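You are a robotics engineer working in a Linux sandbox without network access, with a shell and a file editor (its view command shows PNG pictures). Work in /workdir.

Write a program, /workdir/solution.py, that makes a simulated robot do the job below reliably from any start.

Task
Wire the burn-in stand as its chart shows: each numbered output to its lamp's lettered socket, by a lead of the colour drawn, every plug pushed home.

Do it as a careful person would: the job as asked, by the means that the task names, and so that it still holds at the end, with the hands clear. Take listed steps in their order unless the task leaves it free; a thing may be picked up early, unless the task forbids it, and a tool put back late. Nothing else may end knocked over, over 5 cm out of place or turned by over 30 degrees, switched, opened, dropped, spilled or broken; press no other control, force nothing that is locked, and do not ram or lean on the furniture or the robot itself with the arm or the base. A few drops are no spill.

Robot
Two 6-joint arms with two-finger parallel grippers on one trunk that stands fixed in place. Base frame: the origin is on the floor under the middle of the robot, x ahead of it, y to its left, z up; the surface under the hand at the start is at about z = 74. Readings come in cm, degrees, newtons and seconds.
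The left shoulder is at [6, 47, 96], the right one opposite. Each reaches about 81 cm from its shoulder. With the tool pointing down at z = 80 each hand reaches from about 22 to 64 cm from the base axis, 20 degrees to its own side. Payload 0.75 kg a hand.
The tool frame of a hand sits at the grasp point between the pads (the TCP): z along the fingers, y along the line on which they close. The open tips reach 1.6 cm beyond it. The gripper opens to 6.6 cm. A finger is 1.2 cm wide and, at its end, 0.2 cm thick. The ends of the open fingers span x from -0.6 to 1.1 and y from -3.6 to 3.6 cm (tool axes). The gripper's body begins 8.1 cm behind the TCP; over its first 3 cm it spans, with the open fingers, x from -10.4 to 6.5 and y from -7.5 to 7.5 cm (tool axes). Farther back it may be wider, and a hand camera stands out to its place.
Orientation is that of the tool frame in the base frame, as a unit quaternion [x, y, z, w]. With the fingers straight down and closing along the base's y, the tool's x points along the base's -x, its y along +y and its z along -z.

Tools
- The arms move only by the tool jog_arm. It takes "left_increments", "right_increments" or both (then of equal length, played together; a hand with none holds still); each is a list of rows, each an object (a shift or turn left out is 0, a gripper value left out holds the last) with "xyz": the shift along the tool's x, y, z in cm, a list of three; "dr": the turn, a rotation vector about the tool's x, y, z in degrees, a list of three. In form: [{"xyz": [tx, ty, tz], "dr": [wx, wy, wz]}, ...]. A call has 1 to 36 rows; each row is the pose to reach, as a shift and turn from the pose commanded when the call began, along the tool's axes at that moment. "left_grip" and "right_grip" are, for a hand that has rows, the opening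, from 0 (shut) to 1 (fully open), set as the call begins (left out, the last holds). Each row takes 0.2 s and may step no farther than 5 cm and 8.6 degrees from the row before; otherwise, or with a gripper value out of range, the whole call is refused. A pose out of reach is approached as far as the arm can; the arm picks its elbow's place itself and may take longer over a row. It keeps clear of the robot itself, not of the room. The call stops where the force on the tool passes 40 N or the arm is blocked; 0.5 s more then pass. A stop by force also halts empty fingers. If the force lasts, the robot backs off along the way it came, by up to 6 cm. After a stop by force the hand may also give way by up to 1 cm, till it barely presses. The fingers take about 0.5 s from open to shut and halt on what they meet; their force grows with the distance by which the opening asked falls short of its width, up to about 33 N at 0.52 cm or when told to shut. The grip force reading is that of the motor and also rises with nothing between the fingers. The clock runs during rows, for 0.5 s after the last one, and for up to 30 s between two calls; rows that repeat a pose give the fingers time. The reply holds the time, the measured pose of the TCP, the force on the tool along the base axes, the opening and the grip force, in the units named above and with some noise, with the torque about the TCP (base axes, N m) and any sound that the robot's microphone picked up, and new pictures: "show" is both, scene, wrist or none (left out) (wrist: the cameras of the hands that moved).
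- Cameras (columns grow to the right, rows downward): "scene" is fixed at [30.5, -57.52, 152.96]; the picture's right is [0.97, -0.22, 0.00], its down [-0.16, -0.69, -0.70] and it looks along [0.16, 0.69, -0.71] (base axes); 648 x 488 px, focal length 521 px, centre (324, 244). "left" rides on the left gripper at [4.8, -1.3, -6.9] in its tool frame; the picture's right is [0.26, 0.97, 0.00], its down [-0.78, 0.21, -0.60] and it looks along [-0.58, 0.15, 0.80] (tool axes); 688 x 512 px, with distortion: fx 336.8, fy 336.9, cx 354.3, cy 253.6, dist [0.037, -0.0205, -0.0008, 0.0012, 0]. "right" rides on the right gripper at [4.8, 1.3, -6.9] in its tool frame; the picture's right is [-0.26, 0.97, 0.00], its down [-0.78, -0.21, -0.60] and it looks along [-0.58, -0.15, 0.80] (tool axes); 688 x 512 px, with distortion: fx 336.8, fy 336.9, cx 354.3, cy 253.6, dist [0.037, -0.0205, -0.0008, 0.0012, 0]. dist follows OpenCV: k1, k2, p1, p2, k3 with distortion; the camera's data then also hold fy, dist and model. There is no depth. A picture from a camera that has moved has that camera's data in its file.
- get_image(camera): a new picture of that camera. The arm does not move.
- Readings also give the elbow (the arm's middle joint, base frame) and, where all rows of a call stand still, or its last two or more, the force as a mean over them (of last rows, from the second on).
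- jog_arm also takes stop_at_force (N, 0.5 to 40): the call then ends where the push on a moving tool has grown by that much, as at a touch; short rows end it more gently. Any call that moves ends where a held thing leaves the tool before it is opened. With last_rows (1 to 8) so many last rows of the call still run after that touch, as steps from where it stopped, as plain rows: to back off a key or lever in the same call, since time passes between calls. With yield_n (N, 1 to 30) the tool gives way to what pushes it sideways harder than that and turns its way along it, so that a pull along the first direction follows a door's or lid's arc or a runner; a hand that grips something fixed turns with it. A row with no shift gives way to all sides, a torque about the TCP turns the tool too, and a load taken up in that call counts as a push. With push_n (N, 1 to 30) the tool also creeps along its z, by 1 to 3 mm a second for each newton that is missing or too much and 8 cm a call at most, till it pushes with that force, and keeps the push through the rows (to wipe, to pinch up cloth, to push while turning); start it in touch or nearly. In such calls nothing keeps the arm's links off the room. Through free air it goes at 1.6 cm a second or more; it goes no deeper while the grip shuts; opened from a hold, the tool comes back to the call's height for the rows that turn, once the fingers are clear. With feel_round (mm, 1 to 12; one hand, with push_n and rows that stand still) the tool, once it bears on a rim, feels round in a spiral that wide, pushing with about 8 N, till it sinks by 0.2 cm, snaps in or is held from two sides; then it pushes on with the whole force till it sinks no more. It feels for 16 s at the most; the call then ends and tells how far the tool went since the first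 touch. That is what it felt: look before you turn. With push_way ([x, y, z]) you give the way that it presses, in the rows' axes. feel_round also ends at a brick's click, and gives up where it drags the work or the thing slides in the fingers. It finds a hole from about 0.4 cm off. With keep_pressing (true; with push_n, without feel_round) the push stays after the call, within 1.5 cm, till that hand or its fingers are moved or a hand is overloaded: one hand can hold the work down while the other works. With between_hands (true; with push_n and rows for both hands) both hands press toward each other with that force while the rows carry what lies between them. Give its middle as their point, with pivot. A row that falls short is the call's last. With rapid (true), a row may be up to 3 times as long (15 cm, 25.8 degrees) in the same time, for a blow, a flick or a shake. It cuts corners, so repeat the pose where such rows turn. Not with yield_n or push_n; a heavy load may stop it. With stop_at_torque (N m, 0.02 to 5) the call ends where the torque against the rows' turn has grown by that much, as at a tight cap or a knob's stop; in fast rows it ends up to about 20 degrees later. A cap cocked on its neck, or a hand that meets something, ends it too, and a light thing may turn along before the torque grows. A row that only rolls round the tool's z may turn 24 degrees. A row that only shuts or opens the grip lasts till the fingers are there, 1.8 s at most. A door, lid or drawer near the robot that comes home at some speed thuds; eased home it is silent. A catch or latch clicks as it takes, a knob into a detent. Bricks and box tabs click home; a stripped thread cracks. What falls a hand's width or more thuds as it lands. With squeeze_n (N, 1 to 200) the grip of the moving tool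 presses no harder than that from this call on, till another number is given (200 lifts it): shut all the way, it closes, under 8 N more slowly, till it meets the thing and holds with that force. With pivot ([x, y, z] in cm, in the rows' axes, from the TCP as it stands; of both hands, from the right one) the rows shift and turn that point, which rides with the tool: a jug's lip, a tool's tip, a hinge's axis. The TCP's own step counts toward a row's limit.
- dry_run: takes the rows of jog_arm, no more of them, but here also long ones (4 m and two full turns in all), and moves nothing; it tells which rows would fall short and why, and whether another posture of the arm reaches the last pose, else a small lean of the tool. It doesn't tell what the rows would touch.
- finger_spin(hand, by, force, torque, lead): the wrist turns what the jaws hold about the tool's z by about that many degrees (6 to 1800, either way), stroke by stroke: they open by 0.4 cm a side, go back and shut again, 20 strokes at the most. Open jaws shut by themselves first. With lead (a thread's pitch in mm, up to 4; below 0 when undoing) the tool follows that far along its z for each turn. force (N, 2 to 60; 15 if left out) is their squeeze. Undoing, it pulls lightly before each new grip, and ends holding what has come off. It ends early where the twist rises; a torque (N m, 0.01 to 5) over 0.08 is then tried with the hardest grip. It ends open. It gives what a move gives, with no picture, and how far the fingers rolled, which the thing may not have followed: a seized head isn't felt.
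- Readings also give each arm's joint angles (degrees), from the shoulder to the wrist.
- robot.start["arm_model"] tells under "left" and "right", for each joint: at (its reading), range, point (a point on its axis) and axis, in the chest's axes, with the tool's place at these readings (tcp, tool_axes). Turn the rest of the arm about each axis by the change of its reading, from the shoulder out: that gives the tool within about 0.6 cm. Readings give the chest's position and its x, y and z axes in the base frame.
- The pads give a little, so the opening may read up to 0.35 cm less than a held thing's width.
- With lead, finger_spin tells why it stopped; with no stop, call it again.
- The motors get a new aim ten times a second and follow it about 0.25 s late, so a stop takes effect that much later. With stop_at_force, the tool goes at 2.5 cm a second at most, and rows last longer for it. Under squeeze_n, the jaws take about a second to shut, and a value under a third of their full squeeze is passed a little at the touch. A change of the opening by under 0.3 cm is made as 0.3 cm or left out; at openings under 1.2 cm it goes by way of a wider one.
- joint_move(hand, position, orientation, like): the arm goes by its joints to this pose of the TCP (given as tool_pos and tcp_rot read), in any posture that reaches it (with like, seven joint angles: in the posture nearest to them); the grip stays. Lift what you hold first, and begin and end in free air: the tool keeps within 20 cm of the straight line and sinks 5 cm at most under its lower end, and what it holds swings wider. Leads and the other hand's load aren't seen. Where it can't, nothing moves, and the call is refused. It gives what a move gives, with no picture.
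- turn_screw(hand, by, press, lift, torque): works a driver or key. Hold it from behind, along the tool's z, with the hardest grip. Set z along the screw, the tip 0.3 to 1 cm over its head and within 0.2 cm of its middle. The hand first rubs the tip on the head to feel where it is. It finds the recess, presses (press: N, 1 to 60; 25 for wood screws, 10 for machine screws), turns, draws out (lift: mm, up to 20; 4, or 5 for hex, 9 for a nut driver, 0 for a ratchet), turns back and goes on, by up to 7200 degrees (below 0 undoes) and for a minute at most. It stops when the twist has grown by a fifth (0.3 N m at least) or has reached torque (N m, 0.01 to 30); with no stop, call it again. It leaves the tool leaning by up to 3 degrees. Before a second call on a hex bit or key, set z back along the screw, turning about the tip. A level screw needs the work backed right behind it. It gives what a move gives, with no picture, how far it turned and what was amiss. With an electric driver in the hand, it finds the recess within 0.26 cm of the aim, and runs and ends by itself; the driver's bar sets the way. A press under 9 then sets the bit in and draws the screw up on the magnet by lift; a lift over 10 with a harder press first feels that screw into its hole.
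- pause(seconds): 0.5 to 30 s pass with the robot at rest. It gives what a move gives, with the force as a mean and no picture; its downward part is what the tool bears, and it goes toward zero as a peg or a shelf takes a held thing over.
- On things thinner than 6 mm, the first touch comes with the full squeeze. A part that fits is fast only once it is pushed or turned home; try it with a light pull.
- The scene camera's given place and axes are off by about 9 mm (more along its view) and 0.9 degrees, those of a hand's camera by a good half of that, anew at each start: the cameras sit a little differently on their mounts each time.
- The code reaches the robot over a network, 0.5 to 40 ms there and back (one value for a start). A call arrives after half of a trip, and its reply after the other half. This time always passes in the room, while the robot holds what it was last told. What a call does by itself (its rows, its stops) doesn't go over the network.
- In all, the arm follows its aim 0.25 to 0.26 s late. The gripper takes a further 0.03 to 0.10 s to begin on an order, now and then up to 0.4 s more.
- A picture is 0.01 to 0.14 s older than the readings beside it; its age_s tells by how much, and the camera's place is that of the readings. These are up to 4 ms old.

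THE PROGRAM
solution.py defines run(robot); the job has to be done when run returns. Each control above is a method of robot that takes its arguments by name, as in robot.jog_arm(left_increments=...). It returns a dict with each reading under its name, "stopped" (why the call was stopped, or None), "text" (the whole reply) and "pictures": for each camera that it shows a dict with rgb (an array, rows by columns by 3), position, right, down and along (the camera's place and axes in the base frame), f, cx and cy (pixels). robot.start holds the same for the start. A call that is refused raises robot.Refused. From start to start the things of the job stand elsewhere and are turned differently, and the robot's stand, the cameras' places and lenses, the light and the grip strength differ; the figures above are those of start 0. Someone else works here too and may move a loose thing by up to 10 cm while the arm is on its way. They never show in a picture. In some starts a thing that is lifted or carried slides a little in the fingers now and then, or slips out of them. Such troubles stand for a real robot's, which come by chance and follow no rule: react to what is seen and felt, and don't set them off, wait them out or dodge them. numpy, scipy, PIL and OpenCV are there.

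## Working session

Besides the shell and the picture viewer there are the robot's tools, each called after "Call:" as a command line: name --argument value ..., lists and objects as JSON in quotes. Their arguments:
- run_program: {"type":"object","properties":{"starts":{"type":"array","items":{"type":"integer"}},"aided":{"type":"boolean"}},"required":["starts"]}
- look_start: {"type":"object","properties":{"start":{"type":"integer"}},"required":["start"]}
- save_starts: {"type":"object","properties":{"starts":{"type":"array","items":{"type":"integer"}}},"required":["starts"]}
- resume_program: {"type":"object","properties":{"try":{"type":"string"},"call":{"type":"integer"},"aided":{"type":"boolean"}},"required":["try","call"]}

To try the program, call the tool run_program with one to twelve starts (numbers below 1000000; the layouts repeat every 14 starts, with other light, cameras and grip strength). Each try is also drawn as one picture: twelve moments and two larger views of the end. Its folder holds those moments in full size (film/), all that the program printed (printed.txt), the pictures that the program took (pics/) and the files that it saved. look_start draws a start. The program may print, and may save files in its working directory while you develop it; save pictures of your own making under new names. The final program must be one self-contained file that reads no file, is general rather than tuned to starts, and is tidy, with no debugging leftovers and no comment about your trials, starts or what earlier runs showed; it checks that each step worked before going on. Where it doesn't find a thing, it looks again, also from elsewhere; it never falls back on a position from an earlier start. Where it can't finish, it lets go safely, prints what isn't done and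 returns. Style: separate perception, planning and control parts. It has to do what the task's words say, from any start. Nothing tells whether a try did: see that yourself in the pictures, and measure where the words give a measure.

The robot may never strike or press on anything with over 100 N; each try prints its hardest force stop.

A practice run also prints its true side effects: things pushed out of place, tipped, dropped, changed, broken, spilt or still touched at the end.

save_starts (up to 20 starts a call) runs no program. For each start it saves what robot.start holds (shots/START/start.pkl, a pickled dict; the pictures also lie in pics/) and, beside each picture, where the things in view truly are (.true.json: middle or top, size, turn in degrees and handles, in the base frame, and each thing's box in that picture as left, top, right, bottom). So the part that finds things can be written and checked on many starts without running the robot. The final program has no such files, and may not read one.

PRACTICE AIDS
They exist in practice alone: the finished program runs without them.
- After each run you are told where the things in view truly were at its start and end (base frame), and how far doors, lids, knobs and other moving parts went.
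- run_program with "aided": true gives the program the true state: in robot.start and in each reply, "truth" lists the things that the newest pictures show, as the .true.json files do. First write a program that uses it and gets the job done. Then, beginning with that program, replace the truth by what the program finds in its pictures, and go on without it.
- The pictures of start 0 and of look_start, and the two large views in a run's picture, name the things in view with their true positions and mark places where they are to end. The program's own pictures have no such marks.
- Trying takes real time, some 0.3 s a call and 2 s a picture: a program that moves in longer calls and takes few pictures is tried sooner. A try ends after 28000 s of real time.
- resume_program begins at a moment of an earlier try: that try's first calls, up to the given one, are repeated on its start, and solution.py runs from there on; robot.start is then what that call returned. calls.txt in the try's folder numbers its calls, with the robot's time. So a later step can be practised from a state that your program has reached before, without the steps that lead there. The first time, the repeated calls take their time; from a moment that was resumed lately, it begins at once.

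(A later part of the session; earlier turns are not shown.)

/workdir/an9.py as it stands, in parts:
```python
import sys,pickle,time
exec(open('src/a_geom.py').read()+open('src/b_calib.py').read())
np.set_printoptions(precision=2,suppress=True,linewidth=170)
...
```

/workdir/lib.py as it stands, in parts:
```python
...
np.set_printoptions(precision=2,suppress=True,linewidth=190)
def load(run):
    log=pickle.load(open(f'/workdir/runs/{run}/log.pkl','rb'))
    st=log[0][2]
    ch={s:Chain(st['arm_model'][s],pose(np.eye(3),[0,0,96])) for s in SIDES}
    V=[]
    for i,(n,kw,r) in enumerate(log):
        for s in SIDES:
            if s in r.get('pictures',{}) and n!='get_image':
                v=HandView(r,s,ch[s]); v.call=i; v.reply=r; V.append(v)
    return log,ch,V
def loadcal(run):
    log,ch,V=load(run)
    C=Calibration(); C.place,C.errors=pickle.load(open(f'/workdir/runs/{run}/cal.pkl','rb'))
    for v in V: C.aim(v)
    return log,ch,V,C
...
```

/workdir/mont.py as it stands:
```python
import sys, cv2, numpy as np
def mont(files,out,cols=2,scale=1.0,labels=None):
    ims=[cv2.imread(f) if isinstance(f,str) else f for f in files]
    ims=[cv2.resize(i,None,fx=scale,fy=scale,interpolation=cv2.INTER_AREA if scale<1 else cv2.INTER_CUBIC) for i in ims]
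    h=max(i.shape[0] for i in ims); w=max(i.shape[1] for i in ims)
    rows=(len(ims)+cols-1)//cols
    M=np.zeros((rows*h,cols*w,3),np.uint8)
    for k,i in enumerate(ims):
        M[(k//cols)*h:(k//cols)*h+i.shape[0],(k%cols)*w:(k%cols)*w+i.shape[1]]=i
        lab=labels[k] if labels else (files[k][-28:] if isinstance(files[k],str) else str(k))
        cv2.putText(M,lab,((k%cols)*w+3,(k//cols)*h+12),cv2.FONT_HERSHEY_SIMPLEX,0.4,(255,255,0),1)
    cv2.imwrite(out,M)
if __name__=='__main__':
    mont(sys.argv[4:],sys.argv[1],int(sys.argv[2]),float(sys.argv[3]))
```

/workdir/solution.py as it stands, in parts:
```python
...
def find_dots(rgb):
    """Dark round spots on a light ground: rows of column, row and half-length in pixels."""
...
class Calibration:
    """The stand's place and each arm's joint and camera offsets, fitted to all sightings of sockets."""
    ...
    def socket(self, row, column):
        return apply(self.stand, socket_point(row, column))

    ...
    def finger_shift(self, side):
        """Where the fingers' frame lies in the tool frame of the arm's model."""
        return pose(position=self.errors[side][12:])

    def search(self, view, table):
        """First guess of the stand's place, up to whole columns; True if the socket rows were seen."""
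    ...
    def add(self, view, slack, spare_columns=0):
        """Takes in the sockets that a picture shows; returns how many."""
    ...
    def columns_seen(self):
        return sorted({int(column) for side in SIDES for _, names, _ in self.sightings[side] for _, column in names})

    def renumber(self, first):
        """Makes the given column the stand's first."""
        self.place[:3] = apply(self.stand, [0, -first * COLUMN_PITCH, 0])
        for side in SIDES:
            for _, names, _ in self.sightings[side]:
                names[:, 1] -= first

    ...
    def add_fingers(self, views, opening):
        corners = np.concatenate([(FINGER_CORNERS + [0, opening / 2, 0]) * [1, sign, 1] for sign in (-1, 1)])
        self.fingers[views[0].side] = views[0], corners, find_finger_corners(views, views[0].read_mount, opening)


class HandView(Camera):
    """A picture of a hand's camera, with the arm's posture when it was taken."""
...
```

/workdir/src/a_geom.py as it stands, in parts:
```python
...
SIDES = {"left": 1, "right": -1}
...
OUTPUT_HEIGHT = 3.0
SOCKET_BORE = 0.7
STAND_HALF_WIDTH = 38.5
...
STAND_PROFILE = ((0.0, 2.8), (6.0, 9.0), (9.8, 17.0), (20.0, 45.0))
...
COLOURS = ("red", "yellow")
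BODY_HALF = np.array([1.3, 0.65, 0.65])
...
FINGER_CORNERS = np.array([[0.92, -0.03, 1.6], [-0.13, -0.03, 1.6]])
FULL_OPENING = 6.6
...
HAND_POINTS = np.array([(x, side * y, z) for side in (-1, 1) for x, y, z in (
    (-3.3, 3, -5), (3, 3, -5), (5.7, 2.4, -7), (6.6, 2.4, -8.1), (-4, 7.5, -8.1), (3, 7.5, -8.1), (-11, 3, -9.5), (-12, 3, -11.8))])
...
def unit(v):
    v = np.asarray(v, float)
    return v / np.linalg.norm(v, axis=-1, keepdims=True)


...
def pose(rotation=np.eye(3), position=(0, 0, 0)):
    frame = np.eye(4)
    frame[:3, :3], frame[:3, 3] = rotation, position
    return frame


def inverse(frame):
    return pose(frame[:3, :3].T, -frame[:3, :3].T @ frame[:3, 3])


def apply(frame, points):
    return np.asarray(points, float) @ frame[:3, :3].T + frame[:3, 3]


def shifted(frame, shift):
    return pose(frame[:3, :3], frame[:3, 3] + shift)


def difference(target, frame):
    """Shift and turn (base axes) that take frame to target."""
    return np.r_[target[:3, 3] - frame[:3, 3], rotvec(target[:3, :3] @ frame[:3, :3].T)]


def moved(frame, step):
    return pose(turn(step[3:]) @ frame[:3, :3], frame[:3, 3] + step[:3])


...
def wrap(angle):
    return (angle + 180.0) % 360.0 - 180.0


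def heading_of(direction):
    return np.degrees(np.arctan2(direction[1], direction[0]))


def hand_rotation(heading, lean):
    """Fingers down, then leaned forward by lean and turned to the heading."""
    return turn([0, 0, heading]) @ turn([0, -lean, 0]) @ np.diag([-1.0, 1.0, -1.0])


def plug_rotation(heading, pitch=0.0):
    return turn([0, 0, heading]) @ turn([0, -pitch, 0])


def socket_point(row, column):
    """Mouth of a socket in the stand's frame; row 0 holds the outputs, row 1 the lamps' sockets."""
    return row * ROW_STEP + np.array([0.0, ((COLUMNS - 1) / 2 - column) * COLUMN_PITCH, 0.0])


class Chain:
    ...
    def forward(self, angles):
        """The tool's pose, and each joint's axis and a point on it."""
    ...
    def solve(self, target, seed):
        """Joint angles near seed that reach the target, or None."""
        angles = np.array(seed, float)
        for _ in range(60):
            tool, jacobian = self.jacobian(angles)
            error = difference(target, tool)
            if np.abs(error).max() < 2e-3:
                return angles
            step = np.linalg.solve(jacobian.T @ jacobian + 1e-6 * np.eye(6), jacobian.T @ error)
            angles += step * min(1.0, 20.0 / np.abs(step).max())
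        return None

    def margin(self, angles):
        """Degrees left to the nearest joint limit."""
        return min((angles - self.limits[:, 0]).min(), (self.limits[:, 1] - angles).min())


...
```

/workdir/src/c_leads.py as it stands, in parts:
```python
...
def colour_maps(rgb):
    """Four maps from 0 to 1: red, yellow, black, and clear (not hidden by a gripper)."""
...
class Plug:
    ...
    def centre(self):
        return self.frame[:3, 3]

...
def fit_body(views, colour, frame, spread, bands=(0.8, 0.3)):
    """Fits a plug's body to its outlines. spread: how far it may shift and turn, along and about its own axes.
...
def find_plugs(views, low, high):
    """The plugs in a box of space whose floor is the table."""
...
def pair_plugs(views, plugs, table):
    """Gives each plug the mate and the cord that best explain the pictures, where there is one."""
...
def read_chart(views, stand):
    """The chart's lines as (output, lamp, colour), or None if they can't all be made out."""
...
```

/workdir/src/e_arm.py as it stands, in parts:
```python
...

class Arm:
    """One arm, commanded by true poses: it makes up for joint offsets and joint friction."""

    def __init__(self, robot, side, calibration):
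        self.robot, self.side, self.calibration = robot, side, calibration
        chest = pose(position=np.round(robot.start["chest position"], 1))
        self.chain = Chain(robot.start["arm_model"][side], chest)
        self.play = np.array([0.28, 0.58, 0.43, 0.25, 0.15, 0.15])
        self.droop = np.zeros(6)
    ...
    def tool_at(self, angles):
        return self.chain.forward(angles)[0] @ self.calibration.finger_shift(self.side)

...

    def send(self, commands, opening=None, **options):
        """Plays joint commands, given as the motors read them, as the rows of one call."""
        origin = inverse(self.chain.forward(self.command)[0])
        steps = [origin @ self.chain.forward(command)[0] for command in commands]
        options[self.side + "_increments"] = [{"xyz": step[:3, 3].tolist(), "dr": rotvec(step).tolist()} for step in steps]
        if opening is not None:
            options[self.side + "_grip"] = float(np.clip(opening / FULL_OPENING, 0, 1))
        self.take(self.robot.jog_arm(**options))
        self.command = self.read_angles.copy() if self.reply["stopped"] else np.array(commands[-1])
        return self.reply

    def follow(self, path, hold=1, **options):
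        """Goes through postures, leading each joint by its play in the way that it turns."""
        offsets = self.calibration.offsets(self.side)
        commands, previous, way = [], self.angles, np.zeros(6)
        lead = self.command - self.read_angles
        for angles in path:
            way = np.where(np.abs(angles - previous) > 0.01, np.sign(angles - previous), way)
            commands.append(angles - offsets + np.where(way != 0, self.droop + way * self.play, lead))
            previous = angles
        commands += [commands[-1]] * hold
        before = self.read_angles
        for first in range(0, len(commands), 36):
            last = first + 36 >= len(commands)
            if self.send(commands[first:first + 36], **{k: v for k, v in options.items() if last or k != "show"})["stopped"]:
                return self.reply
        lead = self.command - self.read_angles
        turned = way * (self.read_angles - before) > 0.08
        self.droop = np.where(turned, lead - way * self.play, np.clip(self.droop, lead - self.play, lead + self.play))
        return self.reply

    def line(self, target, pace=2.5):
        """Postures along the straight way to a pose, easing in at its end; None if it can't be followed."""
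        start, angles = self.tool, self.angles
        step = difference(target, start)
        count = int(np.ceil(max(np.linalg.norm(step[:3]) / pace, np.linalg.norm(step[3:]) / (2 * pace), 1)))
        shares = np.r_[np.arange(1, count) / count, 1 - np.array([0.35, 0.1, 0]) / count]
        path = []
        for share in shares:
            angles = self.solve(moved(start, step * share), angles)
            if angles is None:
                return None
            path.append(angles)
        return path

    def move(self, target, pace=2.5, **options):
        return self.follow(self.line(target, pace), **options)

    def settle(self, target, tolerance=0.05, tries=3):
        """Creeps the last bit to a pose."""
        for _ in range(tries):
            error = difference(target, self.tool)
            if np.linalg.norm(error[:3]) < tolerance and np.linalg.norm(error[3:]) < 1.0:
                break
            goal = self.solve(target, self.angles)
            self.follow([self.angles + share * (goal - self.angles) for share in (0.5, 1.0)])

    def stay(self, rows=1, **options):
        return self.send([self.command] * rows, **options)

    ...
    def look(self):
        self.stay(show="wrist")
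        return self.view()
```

```bash
cd /workdir && python3 - <<'E'
s=open('src/a_geom.py').read()
s=s.replace('''    def margin(self, angles):''','''    def postures(self, target):
        """The postures that reach the target with the elbow up: the wrist may bend either way."""
        reach = target[:3, 3] - self.points[0]
        for bend in (60, -40):
            angles = self.solve(target, [-heading_of(reach), 20, 80, 0, bend, 0])
            if angles is not None:
                flipped = self.solve(target, angles * [1, 1, 1, 1, -1, 1] + [0, 0, 0, 180, 0, 180])
                return [wrap(posture) for posture in (angles, flipped) if posture is not None and self.margin(wrap(posture)) > 7]
        return []

    def margin(self, angles):''')
s=s.replace('''        for _ in range(60):
            tool, jacobian''','''        for _ in range(25):
            tool, jacobian''')
open('src/a_geom.py','w').write(s)
E
cat > src/d_plan.py <<'E'


# ---------------------------------------------------------------- planning

GRIP_OPENING = 2.5
STAND_OFF = 3.5


def grip_pose(lean, raised=0.0):
    """The tool's pose in the frame of a plug that it grips, with the fingertips just clear of the table."""
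    rotation = hand_rotation(0, lean)
    corner = FINGER_CORNERS[0 if lean >= 0 else 1] * [1, 0, 1]
    return pose(rotation, np.array([-0.35, 0, 0.18 + raised - BODY_HALF[2]]) - rotation @ corner)


def seated_pose(stand, socket, gap=0.0):
    """A plug's pose before a socket, with this gap between its body and the stand."""
    return stand @ pose(position=socket_point(*socket) - [BODY_HALF[0] + gap, 0, 0])


def levelled(frame):
    """A plug's pose without its roll, which the fingers undo."""
    return pose(plug_rotation(heading_of(frame[:3, 0]), np.degrees(np.arcsin(frame[2, 0]))), frame[:3, 3])


def hand_clearance(stand, tool):
    """Height of the hand, less its fingers, above the table and the stand."""
    points = apply(inverse(stand) @ tool, HAND_POINTS)
    floor = np.full(len(points), -OUTPUT_HEIGHT)
    for front, height in STAND_PROFILE:
        floor[(points[:, 0] > front - 0.8) & (np.abs(points[:, 1]) < STAND_HALF_WIDTH + 1)] = height
    return (points[:, 2] - floor).min()


def approach_poses(grasp, frame):
    """Tool poses on the way down to a grasp on the plug with this frame."""
    back = -unit(frame[:3, 0] * [1, 1, 0])
    return [shifted(grasp, back * behind + [0, 0, above]) for behind, above in ((4, 14), (2, 4.5), (0, 1.7), (0, 0))]


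def carry_poses(stand, frame, socket):
    """Plug poses from where it lies to its stand-off before a socket."""
    ready = seated_pose(stand, socket, STAND_OFF)
    lifted = shifted(frame, [0, 0, max(ready[2, 3] + 1 - frame[2, 3], 2)])
    return [lifted, shifted(ready, [0, 0, 1]), ready]


def route_cost(arm, stand, tools, seed):
    """How awkward it is to take the tool straight from pose to pose, starting in a posture; inf if it can't be done."""
    path = [seed]
    for start, end in zip(tools, tools[1:]):
        step = difference(end, start)
        count = int(max(np.linalg.norm(step[:3]) / 4, np.linalg.norm(step[3:]) / 8)) + 1
        for share in np.arange(1, count + 1) / count:
            tool = moved(start, step * share)
            path.append(arm.solve(tool, path[-1]))
            if path[-1] is None or arm.chain.margin(path[-1]) < 7 or hand_clearance(stand, tool) < 1:
                return np.inf
    path = np.array(path)
    bend = path[:, 4] * np.sign(seed[4])
    if bend.min() < 5 or path[:, 2].min() < 18:
        return np.inf
    return (0.2 * max(0, 14 - bend.min()) + 0.3 * max(0, 16 - bend[-1]) + 0.1 * max(0, 38 - path[:, 2].min())
            + 0.4 * (seed[4] < 0))


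class Transfer:
    """A way to take one plug somewhere: by which arm, at what lean, and the posture to start from."""

    def __init__(self, arm, lean, posture, cost):
        self.arm, self.lean, self.posture, self.cost = arm, lean, posture, cost


def plan_transfer(arms, stand, frame, way, leans=(35, 40, 30, 45, 50, 25)):
    """The easiest transfer of a plug from its frame along a way of plug poses, or None."""
    best = None
    for arm, lean in itertools.product(arms, leans):
        lean_cost = 0.1 * abs(lean - 37)
        if best is not None and best.cost <= lean_cost + 0.2:
            continue
        grip = grip_pose(lean)
        tools = approach_poses(frame @ grip, frame) + [place @ grip for place in way]
        for posture in arm.postures(tools[0]):
            cost = lean_cost + route_cost(arm, stand, tools, posture)
            if cost < (np.inf if best is None else best.cost):
                best = Transfer(arm, lean, posture, cost)
    return best


def plan_insertion(arms, stand, plug, socket):
    frame = levelled(plug.frame)
    return plan_transfer(arms, stand, frame, carry_poses(stand, frame, socket) + [seated_pose(stand, socket, -0.5)])
E
python3 - <<'E'
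s=open('/workdir/src/e_arm.py').read()
s=s.replace('''    def send(self''','''    def postures(self, tool):
        return self.chain.postures(tool @ inverse(self.calibration.finger_shift(self.side)))

    def send(self''')
s=s.replace('''        self.command = self.read_angles.copy() if self.reply["stopped"] else np.array(commands[-1])
        return self.reply
''','''        self.command = np.array(commands[-1])
        if self.reply["stopped"]:
            self.command = self.read_angles.copy()
        elif np.abs(self.command - self.read_angles).max() > 4:
            same = self.chain.solve(self.chain.forward(self.command)[0], self.read_angles)
            self.command = self.command if same is None else same
        return self.reply

    def fine_rows(self, commands):
        """The commands, with more put in wherever a row would be too long."""
        rows, previous = [], self.command
        for command in commands:
            step = difference(self.chain.forward(command)[0], self.chain.forward(previous)[0])
            count = int(max(np.linalg.norm(step[:3]) / 4.2, np.linalg.norm(step[3:]) / 7.5, np.abs(command - previous).max() / 10)) + 1
            rows += [previous + (command - previous) * (n + 1) / count for n in range(count)]
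            previous = command
        return rows
''')
s=s.replace("        commands += [commands[-1]] * hold\n","        commands = self.fine_rows(commands + [commands[-1]] * hold)\n")
s=s.replace('''        self.droop = np.where(turned, lead - way * self.play, np.clip(self.droop, lead - self.play, lead + self.play))
''','''        droop = np.where(turned, lead - way * self.play, np.clip(self.droop, lead - self.play, lead + self.play))
        self.droop = np.clip(droop, -1.5, 1.5)
''')
a=s.index('    def line('); b=s.index('    def settle(')
s=s[:a]+'''    def move(self, *targets, pace=2.5, **options):
        """Takes the tool straight from pose to pose, easing in at the end."""
        start, path = self.tool, [self.angles]
        for target in targets:
            step = difference(target, start)
            count = int(np.ceil(max(np.linalg.norm(step[:3]) / pace, np.linalg.norm(step[3:]) / (2.5 * pace), 1)))
            easing = [0.35, 0.1, 0] if target is targets[-1] else [0]
            for share in np.r_[np.arange(1, count), count - np.array(easing)] / count:
                path.append(self.solve(moved(start, step * share), path[-1]))
                if path[-1] is None:
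                    raise Setback("a pose is out of reach")
            start = target
        return self.follow(path[1:], **options)

    def swing(self, goal, **options):
        """Goes to a posture through free air: the wrist's joints turn evenly while the fingertips go straight."""
        start, origin = self.angles, self.tool[:3, 3]
        shift = self.tool_at(goal)[:3, 3] - origin
        count = int(max(np.linalg.norm(shift) / 3.5, np.abs(goal - start).max() / 8)) + 1
        path = []
        for share in np.r_[np.arange(1, count), count - np.array([0.35, 0.1])] / count:
            angles = start + share * (goal - start)
            for _ in range(4):
                tool, jacobian = self.chain.jacobian(angles)
                miss, lever = origin + share * shift - tool[:3, 3], jacobian[:3, :3]
                angles[:3] += np.linalg.solve(lever.T @ lever + 0.003 * np.eye(3), lever.T @ miss)
                angles[2] = max(angles[2], 15)
            path.append(angles)
        return self.follow(path + [goal], **options)

    def go(self, tool, **options):
        """Swings to a pose, with the wrist as little rolled as can be; False if it is out of reach."""
        postures = self.postures(tool)
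        if postures:
            self.swing(min(postures, key=lambda posture: abs(posture[3])), **options)
        return bool(postures)

'''+s[b:]
s=s.replace('''class Arm:''','''class Setback(Exception):
    """A step did not work out; the job looks again and goes on from what it sees."""


class Arm:''')
open('/workdir/src/e_arm.py','w').write(s)
E
cat > src/f_job.py <<'E'


# ---------------------------------------------------------------- the job

CALIBRATION_POSES = ((34, 14, 96, 0, 30), (38, 26, 92, 15, 25), (42, 34, 84, 0, 45), (40, 22, 82, -25, 25), (40, 18, 86, 10, 40),
                     (40, 8, 88, -20, 35), (46, 14, 88, 0, 35), (38, 10, 94, 10, 10), (34, 14, 100, 0, 55))


class Job:
    def __init__(self, robot):
        self.robot = robot
        self.calibration = Calibration()
        self.arms = {side: Arm(robot, side, self.calibration) for side in SIDES}
        self.chart = None
        self.seated = {}
        self.active = None

    @property
    def stand(self):
        return self.calibration.stand

    def park(self, side):
        self.arms[side].go(pose(hand_rotation(0, 0), [28, 38 * SIDES[side], 104]), opening=FULL_OPENING)

    def use(self, side):
        """The arm of that side, with the other one out of its way."""
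        if self.active not in (None, side):
            self.park(self.active)
        self.active = side
        return self.arms[side]

    def calibrate(self):
        calibration, views = self.calibration, {side: [] for side in SIDES}
        for side in SIDES:
            self.park(side)
        for side, sign in SIDES.items():
            arm = self.use(side)
            for x, y, z, heading, lean in CALIBRATION_POSES:
                arm.go(pose(hand_rotation(sign * heading, lean), [x, sign * y, z]), show="wrist")
                views[side].append(arm.view())
                note(side, arm.angles, difference(pose(hand_rotation(sign * heading, lean), [x, sign * y, z]), arm.tool))  # dev
        every = views["left"] + views["right"]
        any(calibration.search(view, 74.0) for view in every)
        for side in SIDES:
            calibration.add_fingers(views[side], self.arms[side].opening)
            for view in views[side]:
                if calibration.add(view, 10 if len(calibration.sightings[side]) < 3 else 4, 6):
                    calibration.solve()
        calibration.renumber(calibration.columns_seen()[0])
        calibration.sightings = {side: [] for side in SIDES}
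        counts = [calibration.add(view, 2.5) for view in every]
        fit = calibration.solve()
        note("calibrated", counts, calibration.columns_seen(), calibration.place, calibration.errors, np.sqrt(np.mean(fit.fun ** 2)))  # dev
        keep("cal", (calibration.place, calibration.errors))  # dev
        for view in every:
            calibration.aim(view)
        self.chart = read_chart(every, self.stand)
        note("chart", self.chart)  # dev

    def survey(self, low, high):
        """Pictures of the table between two values of y, from above."""
        places = list(enumerate(np.linspace(low, high, int((high - low) / 7) + 2)))
        views = []
        for side in sorted(SIDES, key=lambda side: side != self.active):
            own = [(n, y) for n, y in places if y * SIDES[side] >= 0]
            if own and abs(own[0][1] - self.arms[side].tool[1, 3]) > abs(own[-1][1] - self.arms[side].tool[1, 3]):
                own.reverse()
            for n, y in own:
                arm = self.use(side)
                x, lean = ((31, -18), (38, 5))[n % 2]
                if arm.go(pose(hand_rotation(0, lean), [x, y, 95]), opening=FULL_OPENING, show="wrist"):
                    views.append(arm.view())
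        return views

    def see_leads(self, low, high):
        """The loose plugs between two values of y, and the seated ones, each with its mate."""
        views, table = self.survey(low, high), self.calibration.table
        seated = [Plug(colour, seated_pose(self.stand, socket), socket=socket) for socket, colour in self.seated.items()]
        loose = [plug for plug in find_plugs(views, [17, low - 15, table], [self.stand[0, 3] + 6, high + 15])
                 if all(np.linalg.norm(plug.centre - other.centre) > 1.5 for other in seated)]
        open_ends = [plug for plug in seated if self.other_socket(plug.socket) not in self.seated]
        pair_plugs(views, loose + open_ends, table)
        keep("survey", (len(self.robot.log), len(views), [(p.colour, p.frame, p.quality, p.socket, p.cord, p.doubt) for p in loose + open_ends]))  # dev
        note("survey", len(views), "loose", len(loose), "paired", sum(p.mate is not None for p in loose + open_ends))  # dev
        return loose, open_ends

    def other_socket(self, socket):
        return next(ends[1 - socket[0]] for ends in (((0, output), (1, lamp)) for output, lamp, _ in self.chart) if socket in ends)

    def pick(self, plug, transfer):
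        """Grips a plug; returns its pose in the tool frame."""
        arm, grip, frame = self.use(transfer.arm.side), grip_pose(transfer.lean), levelled(plug.frame)
        arm.swing(transfer.posture, opening=GRIP_OPENING)
        note("over", arm.side, transfer.lean, round(transfer.cost, 2), arm.angles, transfer.posture)  # dev
        views = []
        for stage in (1, 2):
            arm.move(approach_poses(frame @ grip, frame)[stage], show="wrist")
            views.append(arm.view())
            seen, match, area = fit_body(views, plug.colour, frame, [0.5, 0.5, 0.2, 3, 4, 6])
            note(" approach", stage, difference(seen, levelled(plug.frame)), round(match, 2), round(area, 1), "z", round(seen[2, 3] - self.calibration.table, 2))  # dev
            if match < 0.6:
                raise Setback("the plug is no longer where it was")
            frame = levelled(seen)
        arm.move(frame @ grip, pace=0.6)
        note(" down", difference(frame @ grip, arm.tool), arm.force)  # dev
        arm.settle(frame @ grip, tolerance=0.1, tries=1)
        held = inverse(arm.tool) @ frame
        arm.stay(4, opening=0)
        note(" shut", arm.opening, difference(frame @ grip, arm.tool))  # dev
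        if abs(arm.opening - 1.18) > 0.15:
            raise Setback("the fingers did not close on the plug alone")
        return held

    def see_held(self, arm, colour, held):
        """The pose of the gripped plug in the tool frame, as the newest picture shows it."""
        seen, match, area = fit_body([arm.view()], colour, arm.tool @ held, [0.3, 0.1, 0.3, 1, 10, 1])
        note(" held", difference(inverse(held) @ inverse(arm.tool) @ seen, np.eye(4)), round(match, 2), round(area, 1), arm.opening)  # dev
        if match < 0.65 or arm.opening < 1.0:
            raise Setback("the plug has left the fingers")
        return inverse(arm.tool) @ seen

    def insert(self, arm, colour, held, socket):
        stand = self.stand
        arm.move(*[place @ inverse(held) for place in carry_poses(stand, arm.tool @ held, socket)], pace=1.5, show="wrist")
        held = self.see_held(arm, colour, held)
        aim = socket_shift(arm.view(), stand, socket)
        note(" aim", aim, arm.force)  # dev
        if aim is not None:
            stand = shifted(stand, aim)
        target = seated_pose(stand, socket, 1.35) @ inverse(held)
        arm.move(target, pace=0.8)
        arm.settle(target)
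        arm.look()
        held = self.see_held(arm, colour, held)
        note(" mouth", difference(seated_pose(stand, socket, 1.35), arm.tool @ held), arm.angles)  # dev
        start = arm.reply["time"]  # dev
        reply = arm.stay(5, push_n=20, push_way=(arm.tool[:3, :3].T @ stand[:3, 0]).tolist(), feel_round=4)
        note(" push", reply.get("heard"), reply.get(f"the {arm.side} tool went since the first touch"), difference(seated_pose(stand, socket), arm.tool @ held), reply[arm.side + "_mean force"], round(reply["time"] - start, 1), str(reply["stopped"])[24:70])  # dev
        if "snap" not in str(reply.get("heard")):
            raise Setback("the plug did not snap in")
        self.seated[socket] = colour

    def withdraw(self, arm):
        arm.stay(2, opening=GRIP_OPENING)
        tool = arm.tool
        arm.move(shifted(tool, [-1, 0, 3]), shifted(tool, [min(-1, 44 - tool[0, 3]), 0, max(3, 91 - tool[2, 3])]))

    def wire(self, plug, socket):
        note("wire", COLOURS[plug.colour], plug.centre, round(plug.heading), "->", socket, self.calibration.socket(*socket), "call", len(self.robot.log))  # dev
        transfer = plan_insertion(self.arms.values(), self.stand, plug, socket)
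        if transfer is None:
            note("NO PLAN")  # dev
            return False
        try:
            self.insert(transfer.arm, plug.colour, self.pick(plug, transfer), socket)
        except Setback as setback:
            note("SETBACK", setback)  # dev
        self.withdraw(transfer.arm)
        return socket in self.seated

    def work(self):
        self.calibrate()
        middle = self.stand[1, 3]
        for output, lamp, colour in self.chart:
            loose, _ = self.see_leads(self.calibration.socket(0, output)[1] - 22, middle + 38 if output < 3 else self.calibration.socket(0, output)[1] + 22)
            leads = [plug for plug in loose if plug.colour == colour and plug.mate is not None and plug.mate.socket is None]
            if not leads:
                continue
            plug = max(leads, key=lambda p: p.centre[1] + p.mate.centre[1] + (0.1 if lamp > output else -0.1) * p.centre[1] - (0.1 if lamp > output else -0.1) * p.mate.centre[1])
            if not self.wire(plug, (0, output)):
                continue
            y = self.calibration.socket(0, output)[1]
            _, ends = self.see_leads(y - 14, y + 14)
            for end in ends:
                if end.socket == (0, output) and end.mate is not None:
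                    self.wire(end.mate, (1, lamp))
        self.see_leads(middle - 35, middle + 35)
        self.park(self.active)
        print(sorted(self.seated))


def run(robot):
    robot = Rec(robot)  # dev
    try:  # dev
        Job(robot).work()
    finally:  # dev
        robot.save()  # dev
E
cat >> src/c_leads.py <<'E'


def socket_shift(view, stand, socket):
    """How far, along the stand's face, a picture shows a socket from where it is expected; None if it isn't seen."""
    dots = find_dots(view.rgb)
    if len(dots) == 0:
        return None
    mouth, rays = apply(stand, socket_point(*socket)), view.rays(dots[:, :2])
    depths = (mouth - view.pose[:3, 3]) @ stand[:3, 0] / (rays @ stand[:3, 0])
    shifts = view.pose[:3, 3] + depths[:, None] * rays - mouth
    bores = 2 * dots[:, 2] * depths / view.matrix[0, 0]
    misses = np.linalg.norm(shifts, axis=1) + 9 * (np.abs(bores / SOCKET_BORE - 1) > 0.3)
    return shifts[misses.argmin()] if misses.min() < 0.7 else None
E
cat > src/dev.py <<'E'


import pickle, time
np.set_printoptions(precision=2,suppress=True,linewidth=200)
KEPT=[]
def note(*a):
    with open('notes.txt','a') as f: print(*a,file=f)
def keep(name,value):
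    import copy; KEPT.append((name,copy.deepcopy(value)))
class Rec:
    """records all calls"""
    def __init__(s, robot):
        s._r=robot; s.start=robot.start; s.Refused=robot.Refused; s.log=[('start',{},s.strip(robot.start))]
    def strip(s,r):
        r=dict(r); r['pictures']={k:{a:b for a,b in p.items() if a!='rgb'} for k,p in r.get('pictures',{}).items()}; return r
    def __getattr__(s, name):
        f=getattr(s._r,name)
        def call(**kw):
            r=f(**kw); s.log.append((name,kw,s.strip(r)))
            if r.get('stopped') and 'feel_round' not in kw: note('   STOPPED',len(s.log)-1,r['stopped'])
            if r.get('heard') and 'feel_round' not in kw: note('   HEARD',len(s.log)-1,r['heard'])
            return r
        return call
    def save(s):
        note('end',s.log[-1][2]['time'],len(s.log),'cpu',time.process_time())
        pickle.dump(s.log,open('log.pkl','wb')); pickle.dump(KEPT,open('kept.pkl','wb'))
E
cat > build.py <<'E'
import sys,glob,re
src=''.join(open(f).read() for f in sorted(glob.glob('/workdir/src/[a-z]_*.py')))
if 'final' in sys.argv:
    src=''.join(l for l in src.splitlines(True) if not l.rstrip().endswith('# dev'))
else: src+=open('/workdir/src/dev.py').read()
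compile(src,'solution.py','exec')
open('/workdir/solution.py','w').write(src); print(len(src.splitlines()),'lines')
E
python3 - <<'E'
s=open('/workdir/lib.py').read()
s=s.replace('''    V=[]
''','''    V=[]
    files={c:iter(sorted(glob.glob(f'/workdir/runs/{run}/pics/*_{c}.png'),key=lambda f:int(f.split('/')[-1].split('_')[0]))) for c in ('left','right','scene')}
    for n,kw,r in log:
        for c,p in r.get('pictures',{}).items():
            if 'rgb' not in p: p['file']=next(files[c]); p['rgb']=cv2.imread(p['file'])[...,::-1]
''')
s=s.replace("HandView(r,s,ch[s]); v.call=i","LazyView(r,s,ch[s]); v.call=i")
s=s.replace("def load(run):",'''def note(*a): print(*a)
def keep(*a): pass
class LazyView(HandView):
    def __init__(s,*a):
        global colour_maps
        real=colour_maps; colour_maps=lambda rgb:None
        super().__init__(*a); colour_maps=real; del s.maps
    def __getattr__(s,n):
        if n=='maps': s.maps=colour_maps(s.rgb); return s.maps
        raise AttributeError(n)
def kept(run,name): return [v for n,v in pickle.load(open(f'/workdir/runs/{run}/kept.pkl','rb')) if n==name]
def load(run):''')
s=s.replace("C.place,C.errors=pickle.load(open(f'/workdir/runs/{run}/cal.pkl','rb'))","C.place,C.errors=pickle.load(open(f'/workdir/runs/{run}/cal.pkl','rb')) if run<'008' else kept(run,'cal')[0]")
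open('/workdir/lib.py','w').write(s)
E
python3 build.py; cat > tmp/t.py <<'E'
exec(open('lib.py').read())
run='007_start2'
log,ch,V,C=loadcal(run)
class Rb: start=log[0][2]
arms=[Arm(Rb,s,C) for s in SIDES]
for side,sg in SIDES.items():
    A=arms[0 if sg>0 else 1]
    for x,y,z,h,l in CALIBRATION_POSES+((31,0,95,0,-18),(38,0,95,0,5),(31,50,95,0,-18),(38,50,95,0,5),(28,38,104,0,0)):
        if sg>0: print(x,y,z,h,l,A.postures(pose(hand_rotation(h*sg,l),[x,y*sg,z])))
S=[v for v in V if abs(v.pose[2,2])>0.9 and v.call>0]
P=find_plugs(S,[18,-62,C.table],[56,55]); P.sort(key=lambda p:-p.centre[1])
for i,p in enumerate(P):
    for row in (0,1):
        t=time.time(); T=plan_insertion(arms,C.stand,p,(row,i//2))
        print(p.centre,round(p.heading),C.socket(row,i//2),T and (T.arm.side,T.lean,round(T.cost,2),T.posture),round(time.time()-t,2))
E
python3 tmp/t.py
```

```text
1213 lines
34 14 96 0 30 [array([ 61.3 ,   7.86, 105.04, -31.85,  56.07,  76.79]), array([  61.29,    7.88,  105.  ,  148.16,  -56.08, -103.23])]
38 26 92 15 25 [array([ 44.12,   3.28, 118.01, -28.66,  49.  ,  76.28]), array([  44.11,    3.3 ,  117.98,  151.35,  -49.01, -103.75])]
42 34 84 0 45 [array([  30.64,   10.3 ,  141.23, -118.72,   24.23,  143.7 ]), array([ 30.67,  10.32, 141.22,  61.34, -24.25, -36.33])]
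40 22 82 -25 25 [array([ 39.13,  17.26, 122.36, -20.49,  17.11,  32.47]), array([  39.12,   17.27,  122.33,  159.57,  -17.13, -147.6 ])]
40 18 86 10 40 [array([ 55.53,  20.69, 112.97, -57.61,  43.8 , 107.95]), array([ 55.54,  20.71, 112.94, 122.42, -43.81, -72.08])]
40 8 88 -20 35 [array([ 56.44,  23.33, 100.94, -39.16,  32.6 ,  65.59]), array([  56.44,   23.34,  100.9 ,  140.88,  -32.62, -114.45])]
46 14 88 0 35 [array([ 49.08,  25.75,  96.79, -41.51,  40.78,  77.19]), array([  49.08,   25.77,   96.75,  138.52,  -40.8 , -102.85])]
38 10 94 10 10 [array([52.73, 25.07, 78.55, -9.29, 72.  , 65.22])]
34 14 100 0 55 [array([ 70.44,   4.86, 112.88, -63.74,  59.34, 104.16]), array([ 70.44,   4.89, 112.84, 116.28, -59.35, -75.86])]
31 0 95 0 -18 [array([ 56.46,  48.92,  35.95,  15.49, 104.79,  59.12])]
38 0 95 0 5 [array([57.21, 47.2 , 37.45, -4.16, 92.65, 56.87])]
31 50 95 0 -18 [array([ -5.46,  -3.72, 118.17,  -1.7 ,  83.51,  -5.05])]
38 50 95 0 5 [array([ -5.62,  -6.  , 118.85,   0.55,  62.22,  -5.9 ])]
28 38 104 0 0 [array([ 22.27, -22.8 , 116.77,   0.02,  86.06,  22.22])]
[35.08 40.69 74.82] 25 [50.46 38.39 77.04] ('left', 40, np.float64(0.7), array([ 48.11, -14.59, 151.19, 119.06, -47.96, -62.28])) 0.05
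[35.08 40.69 74.82] 25 [56.46 38.47 82.84] ('left', 30, np.float64(0.7), array([ 39.66, -16.56, 147.23, -45.13,  43.59,  96.54])) 0.09
[37.15 36.63 74.72] 23 [50.46 38.39 77.04] ('left', 40, np.float64(0.7), array([ 52.54,  -6.02, 144.69, 115.67, -50.15, -56.58])) 0.05
[37.15 36.63 74.72] 23 [56.46 38.47 82.84] ('left', 30, np.float64(0.7), array([ 45.53,  -8.62, 141.24, -49.84,  45.18, 104.5 ])) 0.08
[42.59 31.62 74.79] 21 [50.59 29.39 77.04] ('left', 35, np.float64(0.2), array([ 45.16,   2.58, 128.47, -51.4 ,  44.71, 102.2 ])) 0.02
[42.59 31.62 74.79] 21 [56.59 29.47 82.84] ('left', 35, np.float64(0.2), array([ 45.16,   2.58, 128.47, -51.4 ,  44.71, 102.2 ])) 0.02
[43.8  27.15 74.81] 20 [50.59 29.39 77.04] ('left', 35, np.float64(0.2), array([ 51.52,   9.46, 122.15, -57.87,  49.45, 111.21])) 0.02
[43.8  27.15 74.81] 20 [56.59 29.47 82.84] ('left', 35, np.float64(0.2), array([ 51.52,   9.46, 122.15, -57.87,  49.45, 111.21])) 0.02
[45.68 21.97 74.77] -9 [50.71 20.39 77.04] ('left', 35, np.float64(0.2), array([ 45.69,   6.29, 126.71, -67.31,  26.15,  93.98])) 0.02
[45.68 21.97 74.77] -9 [56.71 20.47 82.84] ('left', 35, np.float64(0.2), array([ 45.69,   6.29, 126.71, -67.31,  26.15,  93.98])) 0.02
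[37.79 20.79 74.93] -11 [50.71 20.39 77.04] ('left', 35, np.float64(0.2), array([ 55.8 ,  -0.85, 131.98, -51.32,  32.45,  85.65])) 0.02
[37.79 20.79 74.93] -11 [56.71 20.47 82.84] ('left', 35, np.float64(0.2), array([ 55.8 ,  -0.85, 131.98, -51.32,  32.45,  85.65])) 0.02
[45.65 17.27 74.83] -7 [50.84 11.39 77.04] ('left', 35, np.float64(0.2), array([ 51.74,  11.91, 118.43, -62.78,  32.28,  94.27])) 0.02
[45.65 17.27 74.83] -7 [56.84 11.48 82.84] ('left', 35, np.float64(0.2), array([ 51.74,  11.91, 118.43, -62.78,  32.28,  94.27])) 0.02
[36.24 16.18 74.95] -14 [50.84 11.39 77.04] ('left', 35, np.float64(0.2), array([ 60.58,   3.19, 125.39, -43.96,  35.18,  79.48])) 0.02
[36.24 16.18 74.95] -14 [56.84 11.48 82.84] ('left', 35, np.float64(0.2), array([ 60.58,   3.19, 125.39, -43.96,  35.18,  79.48])) 0.03
[46.36 13.3  74.8 ] -15 [50.97  2.39 77.04] ('left', 35, np.float64(0.2), array([ 52.34,  15.01, 114.43, -64.16,  28.22,  90.28])) 0.02
[46.36 13.3  74.8 ] -15 [56.97  2.48 82.84] ('left', 35, np.float64(0.28), array([ 52.34,  15.01, 114.43, -64.16,  28.22,  90.28])) 0.02
[45.34  8.81 74.85] -12 [50.97  2.39 77.04] ('left', 35, np.float64(0.2), array([ 56.57,  20.72, 101.8 , -45.43,  37.28,  76.39])) 0.02
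[45.34  8.81 74.85] -12 [56.97  2.48 82.84] ('left', 35, np.float64(0.28), array([ 56.57,  20.72, 101.8 , -45.43,  37.28,  76.39])) 0.02
[39.36 -3.47 74.94] 18 [51.09 -6.61 77.04] ('right', 35, np.float64(0.2), array([ 67.27,  20.95, 103.83, -56.44,  38.48,  89.9 ])) 0.05
[39.36 -3.47 74.94] 18 [57.09 -6.52 82.84] ('right', 35, np.float64(0.2), array([ 67.27,  20.95, 103.83, -56.44,  38.48,  89.9 ])) 0.06
[40.55 -7.93 74.88] 17 [51.09 -6.61 77.04] ('right', 35, np.float64(0.2), array([ 63.13,  15.89, 112.02, -59.64,  34.51,  91.59])) 0.07
[40.55 -7.93 74.88] 17 [57.09 -6.52 82.84] ('right', 35, np.float64(0.2), array([ 63.13,  15.89, 112.02, -59.64,  34.51,  91.59])) 0.08
[ 41.55 -16.39  74.6 ] 18 [ 51.22 -15.61  77.04] ('right', 35, np.float64(0.2), array([ 53.25,   5.84, 126.7 , -63.16,  24.93,  88.49])) 0.08
[ 41.55 -16.39  74.6 ] 18 [ 57.22 -15.52  82.84] ('right', 35, np.float64(0.2), array([ 53.25,   5.84, 126.7 , -63.16,  24.93,  88.49])) 0.08
[ 43.18 -20.61  74.62] 16 [ 51.22 -15.61  77.04] ('right', 35, np.float64(0.2), array([ 46.14,   3.22, 128.52, -53.63,  22.77,  75.9 ])) 0.07
[ 43.18 -20.61  74.62] 16 [ 57.22 -15.52  82.84] ('right', 35, np.float64(0.2), array([ 46.14,   3.22, 128.52, -53.63,  22.77,  75.9 ])) 0.08
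[ 42.52 -27.13  74.68] -37 [ 51.35 -24.61  77.04] ('right', 35, np.float64(0.2), array([ 51.53,  14.34, 110.84, -41.62,  61.13, 111.06])) 0.09
[ 42.52 -27.13  74.68] -37 [ 57.35 -24.52  82.84] ('right', 35, np.float64(0.2), array([ 51.53,  14.34, 110.84, -41.62,  61.13, 111.06])) 0.1
[ 38.82 -30.31  74.62] -47 [ 51.35 -24.61  77.04] ('right', 35, np.float64(0.2), array([ 53.7 ,  12.41, 115.02, -40.52,  67.23, 122.29])) 0.09
[ 38.82 -30.31  74.62] -47 [ 57.35 -24.52  82.84] ('right', 35, np.float64(0.2), array([ 53.7 ,  12.41, 115.02, -40.52,  67.23, 122.29])) 0.09
```

```bash
cd /workdir && sed -i 's/angles = self.solve(target, \[-heading_of(reach), 20/angles = self.solve(target, [heading_of(reach) * self.axes[0, 2], 20/' src/a_geom.py && python3 build.py
```

```text
1213 lines
```

Call:
run_program --starts '[0,2,3,6]' --aided true

```text
start 0: the program ran to its end; ended at 603 s after 225 calls; force stops 0; side effects: none; picture: runs/008_start0/film.png
truly, at the start (base frame, cm): red lead middle [30.0, 19.2, 74.3]; red plug middle [39.2, 21.5, 74.6], turned -90.0 degrees; red plug middle [39.2, 16.9, 74.6], turned -90.0 degrees; yellow lead middle [26.1, 29.4, 74.3]; yellow plug middle [35.5, 31.0, 74.6], turned -94.0 degrees; yellow plug middle [35.2, 26.4, 74.6], turned -94.0 degrees; yellow lead middle [29.3, -17.2, 74.4]; yellow plug middle [38.4, -14.8, 74.7], turned -90.0 degrees; yellow plug middle [38.7, -19.5, 74.6], turned -91.0 degrees; red lead middle [28.6, 37.7, 74.3]; red plug middle [35.4, 44.4, 74.6], turned -59.0 degrees; red plug middle [37.7, 40.5, 74.6], turned -59.0 degrees; yellow lead middle [35.9, 14.0, 74.3]; yellow plug middle [45.5, 15.9, 74.6], turned -102.0 degrees; yellow plug middle [44.6, 11.4, 74.6],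 turned -102.0 degrees; red lead middle [33.3, 1.1, 74.3]
truly, at the end (base frame, cm): red lead middle [29.7, 19.0, 74.3]; red plug middle [38.6, 21.7, 74.6], turned -87.0 degrees; red plug middle [39.2, 16.9, 74.6], turned -90.0 degrees; yellow lead middle [25.0, 29.5, 74.3]; yellow plug middle [35.4, 31.3, 74.6], turned -90.0 degrees; yellow plug middle [32.7, 27.5, 74.6], turned -75.0 degrees; yellow lead middle [29.3, -18.2, 74.3]; yellow plug middle [38.4, -17.4, 74.6], turned -91.0 degrees; yellow plug middle [38.7, -19.5, 74.6], turned -91.0 degrees; red lead middle [45.0, 28.3, 76.4]; red plug middle [49.2, 37.7, 77.0], turned -89.0 degrees; red plug middle [48.4, 16.2, 75.0], turned 4.0 degrees; yellow lead middle [36.0, 14.0, 74.3]; yellow plug middle [45.6, 15.9, 74.6], turned -101.0 degrees; yellow plug middle [44.6, 11.4, 74.6], turned -102.0 degrees; red lead middle [47.4, -23.9, 78.0]
[(0, 0), (0, 6), (1, 7)]

start 2: the program ran to its end; ended at 530 s after 183 calls; force stops 1, the hardest at 40 N; side effects: none; picture: runs/008_start2/film.png
truly, at the start (base frame, cm): red lead middle [27.9, 20.6, 74.6]; red plug middle [37.5, 20.4, 74.8], turned -103.0 degrees; red plug middle [36.0, 15.8, 74.6], turned -107.0 degrees; yellow lead middle [34.3, 26.0, 74.4]; yellow plug middle [42.5, 31.1, 74.6], turned -70.0 degrees; yellow plug middle [43.6, 26.6, 74.6], turned -72.0 degrees; yellow lead middle [32.7, -21.8, 74.3]; yellow plug middle [40.7, -16.9, 74.6], turned -73.0 degrees; yellow plug middle [42.3, -21.2, 74.6], turned -77.0 degrees; red lead middle [27.8, 34.3, 74.3]; red plug middle [35.1, 40.3, 74.6], turned -65.0 degrees; red plug middle [37.1, 36.2, 74.6], turned -65.0 degrees; yellow lead middle [36.2, 20.3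, 74.4]; yellow plug middle [45.4, 21.4, 74.7], turned -99.0 degrees; yellow plug middle [45.4, 16.8, 74.6], turned -98.0 degrees; red lead middle [36.3, 12.0, 74.3]
truly, at the end (base frame, cm): red lead middle [28.4, 21.2, 74.4]; red plug middle [38.0, 19.8, 74.7], turned -115.0 degrees; red plug middle [36.0, 15.8, 74.6], turned -107.0 degrees; yellow lead middle [39.9, 24.5, 74.9]; yellow plug middle [48.3, 30.6, 74.6], turned -74.0 degrees; yellow plug middle [49.2, 19.8, 77.0], turned -90.0 degrees; yellow lead middle [32.7, -21.8, 74.3]; yellow plug middle [40.7, -16.9, 74.6], turned -73.0 degrees; yellow plug middle [42.3, -21.2, 74.6], turned -77.0 degrees; red lead middle [37.8, 41.6, 74.3]; red plug middle [48.0, 36.4, 74.6], turned -126.0 degrees; red plug middle [39.7, 33.6, 74.6], turned -130.0 degrees; yellow lead middle [37.4, 21.2, 74.6]; yellow plug middle [46.5, 19.9, 74.8], turned -93.0 degrees; yellow plug middle [45.4, 16.8, 74.6], turned -101.0 degrees; red lead middle [36.3, 12.0, 74.3]
[(0, 2)]

start 3: the program crashed; ended at 135 s after 45 calls; force stops 0; side effects: none; picture: runs/008_start3/film.png
truly, at the start (base frame, cm): red lead middle [33.3, 16.0, 74.4]; red plug middle [40.4, 22.3, 74.6], turned -63.0 degrees; red plug middle [42.6, 18.3, 74.6], turned -62.0 degrees; yellow lead middle [29.1, 33.6, 74.3]; yellow plug middle [38.3, 31.4, 74.6], turned -117.0 degrees; yellow plug middle [36.2, 27.3, 74.6], turned -117.0 degrees; yellow lead middle [30.5, -16.2, 74.5]; yellow plug middle [40.0, -15.9, 74.6], turned -104.0 degrees; yellow plug middle [38.8, -21.2, 74.8], turned -109.0 degrees; red lead middle [26.6, 42.1, 74.3]; red plug middle [36.2, 41.8, 74.6], turned -106.0 degrees; red plug middle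 [34.9, 37.4, 74.6], turned -106.0 degrees; yellow lead middle [33.1, 11.9, 74.4]; yellow plug middle [42.3, 13.7, 74.7], turned -94.0 degrees; yellow plug middle [42.3, 9.1, 74.6], turned -93.0 degrees; red lead middle [27.5, -0.9, 74.5]
truly, at the end (base frame, cm): red lead middle [33.3, 16.0, 74.4]; red plug middle [40.4, 22.3, 74.6], turned -63.0 degrees; red plug middle [42.6, 18.3, 74.6], turned -62.0 degrees; yellow lead middle [29.0, 33.5, 74.3]; yellow plug middle [38.3, 31.4, 74.6], turned -114.0 degrees; yellow plug middle [36.2, 27.3, 74.6], turned -117.0 degrees; yellow lead middle [30.5, -16.2, 74.5]; yellow plug middle [38.8, -21.2, 74.8], turned -109.0 degrees; red lead middle [38.4, 43.8, 74.3]; red plug middle [47.7, 36.7, 74.6], turned -134.0 degrees; red plug middle [35.8, 34.7, 74.6], turned -160.0 degrees; yellow lead middle [33.1, 11.9, 74.4]; yellow plug middle [42.3, 13.7, 74.7], turned -94.0 degrees; yellow plug middle [42.3, 9.1, 74.6], turned -93.0 degrees; red lead middle [27.5, -0.9, 74.5]; red plug middle [34.5, 4.5, 74.7], turned 135.0 degrees
Traceback (most recent call last):
  File "solution.py", line 1185, in run
    Job(robot).work()
    ~~~~~~~~~~~~~~~^^
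  File "solution.py", line 1165, in work
    loose, _ = self.see_leads(self.calibration.socket(0, output)[1] - 22, middle + 38 if output < 3 else self.calibration.socket(0, output)[1] + 22)
               ~~~~~~~~~~~~~~^^^^^^^^^^^^^^^^^^^^^^^^^^^^^^^^^^^^^^^^^^^^^^^^^^^^^^^^^^^^^^^^^^^^^^^^^^^^^^^^^^^^^^^^^^^^^^^^^^^^^^^^^^^^^^^^^^^^^^^
  File "solution.py", line 1077, in see_leads
    views, table = self.survey(low, high), self.calibration.table
                   ~~~~~~~~~~~^^^^^^^^^^^
  File "solution.py", line 1071, in survey
    if arm.go(pose(hand_rotation(0, lean), [x, y, 95]), opening=FULL_OPENING, show="wrist"):
       ~~~~~~^^^^^^^^^^^^^^^^^^^^^^^^^^^^^^^^^^^^^^^^^^^^^^^^^^^^^^^^^^^^^^^^^^^^^^^^^^^^^^
  File "solution.py", line 977, in go
    self.swing(min(postures, key=lambda posture: abs(posture[3])), **options)
    ~~~~~~~~~~^^^^^^^^^^^^^^^^^^^^^^^^^^^^^^^^^^^^^^^^^^^^^^^^^^^^^^^^^^^^^^^
  File "solution.py", line 971, in swing
    return self.follow(path + [goal], **options)
           ~~~~~~~~~~~^^^^^^^^^^^^^^^^^^^^^^^^^^
  File "solution.py", line 935, in follow
    if self.send(commands[first:first + 36], **{k: v for k, v in options.items() if last or k != "show"})["stopped"]:
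       ~~~~~~~~~^^^^^^^^^^^^^^^^^^^^^^^^^^^^^^^^^^^^^^^^^^^^^^^^^^^^^^^^^^^^^^^^^^^^^^^^^^^^^^^^^^^^^^^^^
  File "solution.py", line 903, in send
    self.take(self.robot.jog_arm(**options))
              ~~~~~~~~~~~~~~~~~~^^^^^^^^^^^
  File "solution.py", line 1206, in call
    r=f(**kw); s.log.append((name,kw,s.strip(r)))
Refused: row 1 steps farther than a row can; nothing moved

start 6: the program crashed; ended at 438 s after 152 calls; force stops 0; side effects: none; picture: runs/008_start6/film.png
truly, at the start (base frame, cm): red lead middle [30.0, 10.2, 74.3]; red plug middle [39.2, 8.0, 74.6], turned -119.0 degrees; red plug middle [37.1, 3.9, 74.6], turned -118.0 degrees; yellow lead middle [27.3, 16.1, 74.4]; yellow plug middle [36.9, 16.7, 74.6], turned -98.0 degrees; yellow plug middle [36.0, 12.2, 74.7], turned -101.0 degrees; yellow lead middle [34.9, -34.7, 74.4]; yellow plug middle [44.9, -31.9, 74.6], turned -86.0 degrees; yellow plug middle [43.3, -36.5, 74.6], turned -81.0 degrees; red lead middle [36.3, 24.8, 74.3]; red plug middle [42.2, 32.3, 74.6], turned -53.0 degrees; red plug middle [45.0, 28.6, 74.6], turned -53.0 degrees; yellow lead middle [34.5, 1.7, 74.3]; yellow plug middle [44.1, -0.1, 74.6], turned -121.0 degrees; yellow plug middle [41.7, -4.1, 74.6], turned -121.0 degrees; red lead middle [35.7, -18.7, 74.4]
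truly, at the end (base frame, cm): red lead middle [30.0, 10.2, 74.3]; red plug middle [39.2, 8.0, 74.6], turned -119.0 degrees; red plug middle [37.1, 3.9, 74.6], turned -118.0 degrees; yellow lead middle [37.2, 9.4, 75.2]; yellow plug middle [39.7, 18.9, 74.7], turned -35.0 degrees; yellow plug middle [47.2, 13.0, 74.9], turned -58.0 degrees; yellow lead middle [34.9, -34.7, 74.4]; yellow plug middle [43.3, -36.5, 74.6], turned -81.0 degrees; red lead middle [48.8, 13.3, 78.3]; red plug middle [49.2, 22.7, 77.0], turned -88.0 degrees; red plug middle [55.2, 4.8, 82.8], turned -91.0 degrees; yellow lead middle [34.5, 1.7, 74.3]; yellow plug middle [44.1, -0.1, 74.6], turned -121.0 degrees; yellow plug middle [41.7, -4.1, 74.6], turned -121.0 degrees; red lead middle [36.9, -20.2, 74.8]; red plug middle [41.3, -11.0, 74.6], turned -49.0 degrees
Traceback (most recent call last):
  File "solution.py", line 1185, in run
    Job(robot).work()
    ~~~~~~~~~~~~~~~^^
  File "solution.py", line 1165, in work
    loose, _ = self.see_leads(self.calibration.socket(0, output)[1] - 22, middle + 38 if output < 3 else self.calibration.socket(0, output)[1] + 22)
               ~~~~~~~~~~~~~~^^^^^^^^^^^^^^^^^^^^^^^^^^^^^^^^^^^^^^^^^^^^^^^^^^^^^^^^^^^^^^^^^^^^^^^^^^^^^^^^^^^^^^^^^^^^^^^^^^^^^^^^^^^^^^^^^^^^^^^
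  File "solution.py", line 1077, in see_leads
    views, table = self.survey(low, high), self.calibration.table
                   ~~~~~~~~~~~^^^^^^^^^^^
  File "solution.py", line 1071, in survey
    if arm.go(pose(hand_rotation(0, lean), [x, y, 95]), opening=FULL_OPENING, show="wrist"):
       ~~~~~~^^^^^^^^^^^^^^^^^^^^^^^^^^^^^^^^^^^^^^^^^^^^^^^^^^^^^^^^^^^^^^^^^^^^^^^^^^^^^^
  File "solution.py", line 977, in go
    self.swing(min(postures, key=lambda posture: abs(posture[3])), **options)
    ~~~~~~~~~~^^^^^^^^^^^^^^^^^^^^^^^^^^^^^^^^^^^^^^^^^^^^^^^^^^^^^^^^^^^^^^^
  File "solution.py", line 971, in swing
    return self.follow(path + [goal], **options)
           ~~~~~~~~~~~^^^^^^^^^^^^^^^^^^^^^^^^^^
  File "solution.py", line 935, in follow
    if self.send(commands[first:first + 36], **{k: v for k, v in options.items() if last or k != "show"})["stopped"]:
       ~~~~~~~~~^^^^^^^^^^^^^^^^^^^^^^^^^^^^^^^^^^^^^^^^^^^^^^^^^^^^^^^^^^^^^^^^^^^^^^^^^^^^^^^^^^^^^^^^^
  File "solution.py", line 903, in send
    self.take(self.robot.jog_arm(**options))
              ~~~~~~~~~~~~~~~~~~^^^^^^^^^^^
  File "solution.py", line 1206, in call
    r=f(**kw); s.log.append((name,kw,s.strip(r)))
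Refused: row 1 steps farther than a row can; nothing moved
```

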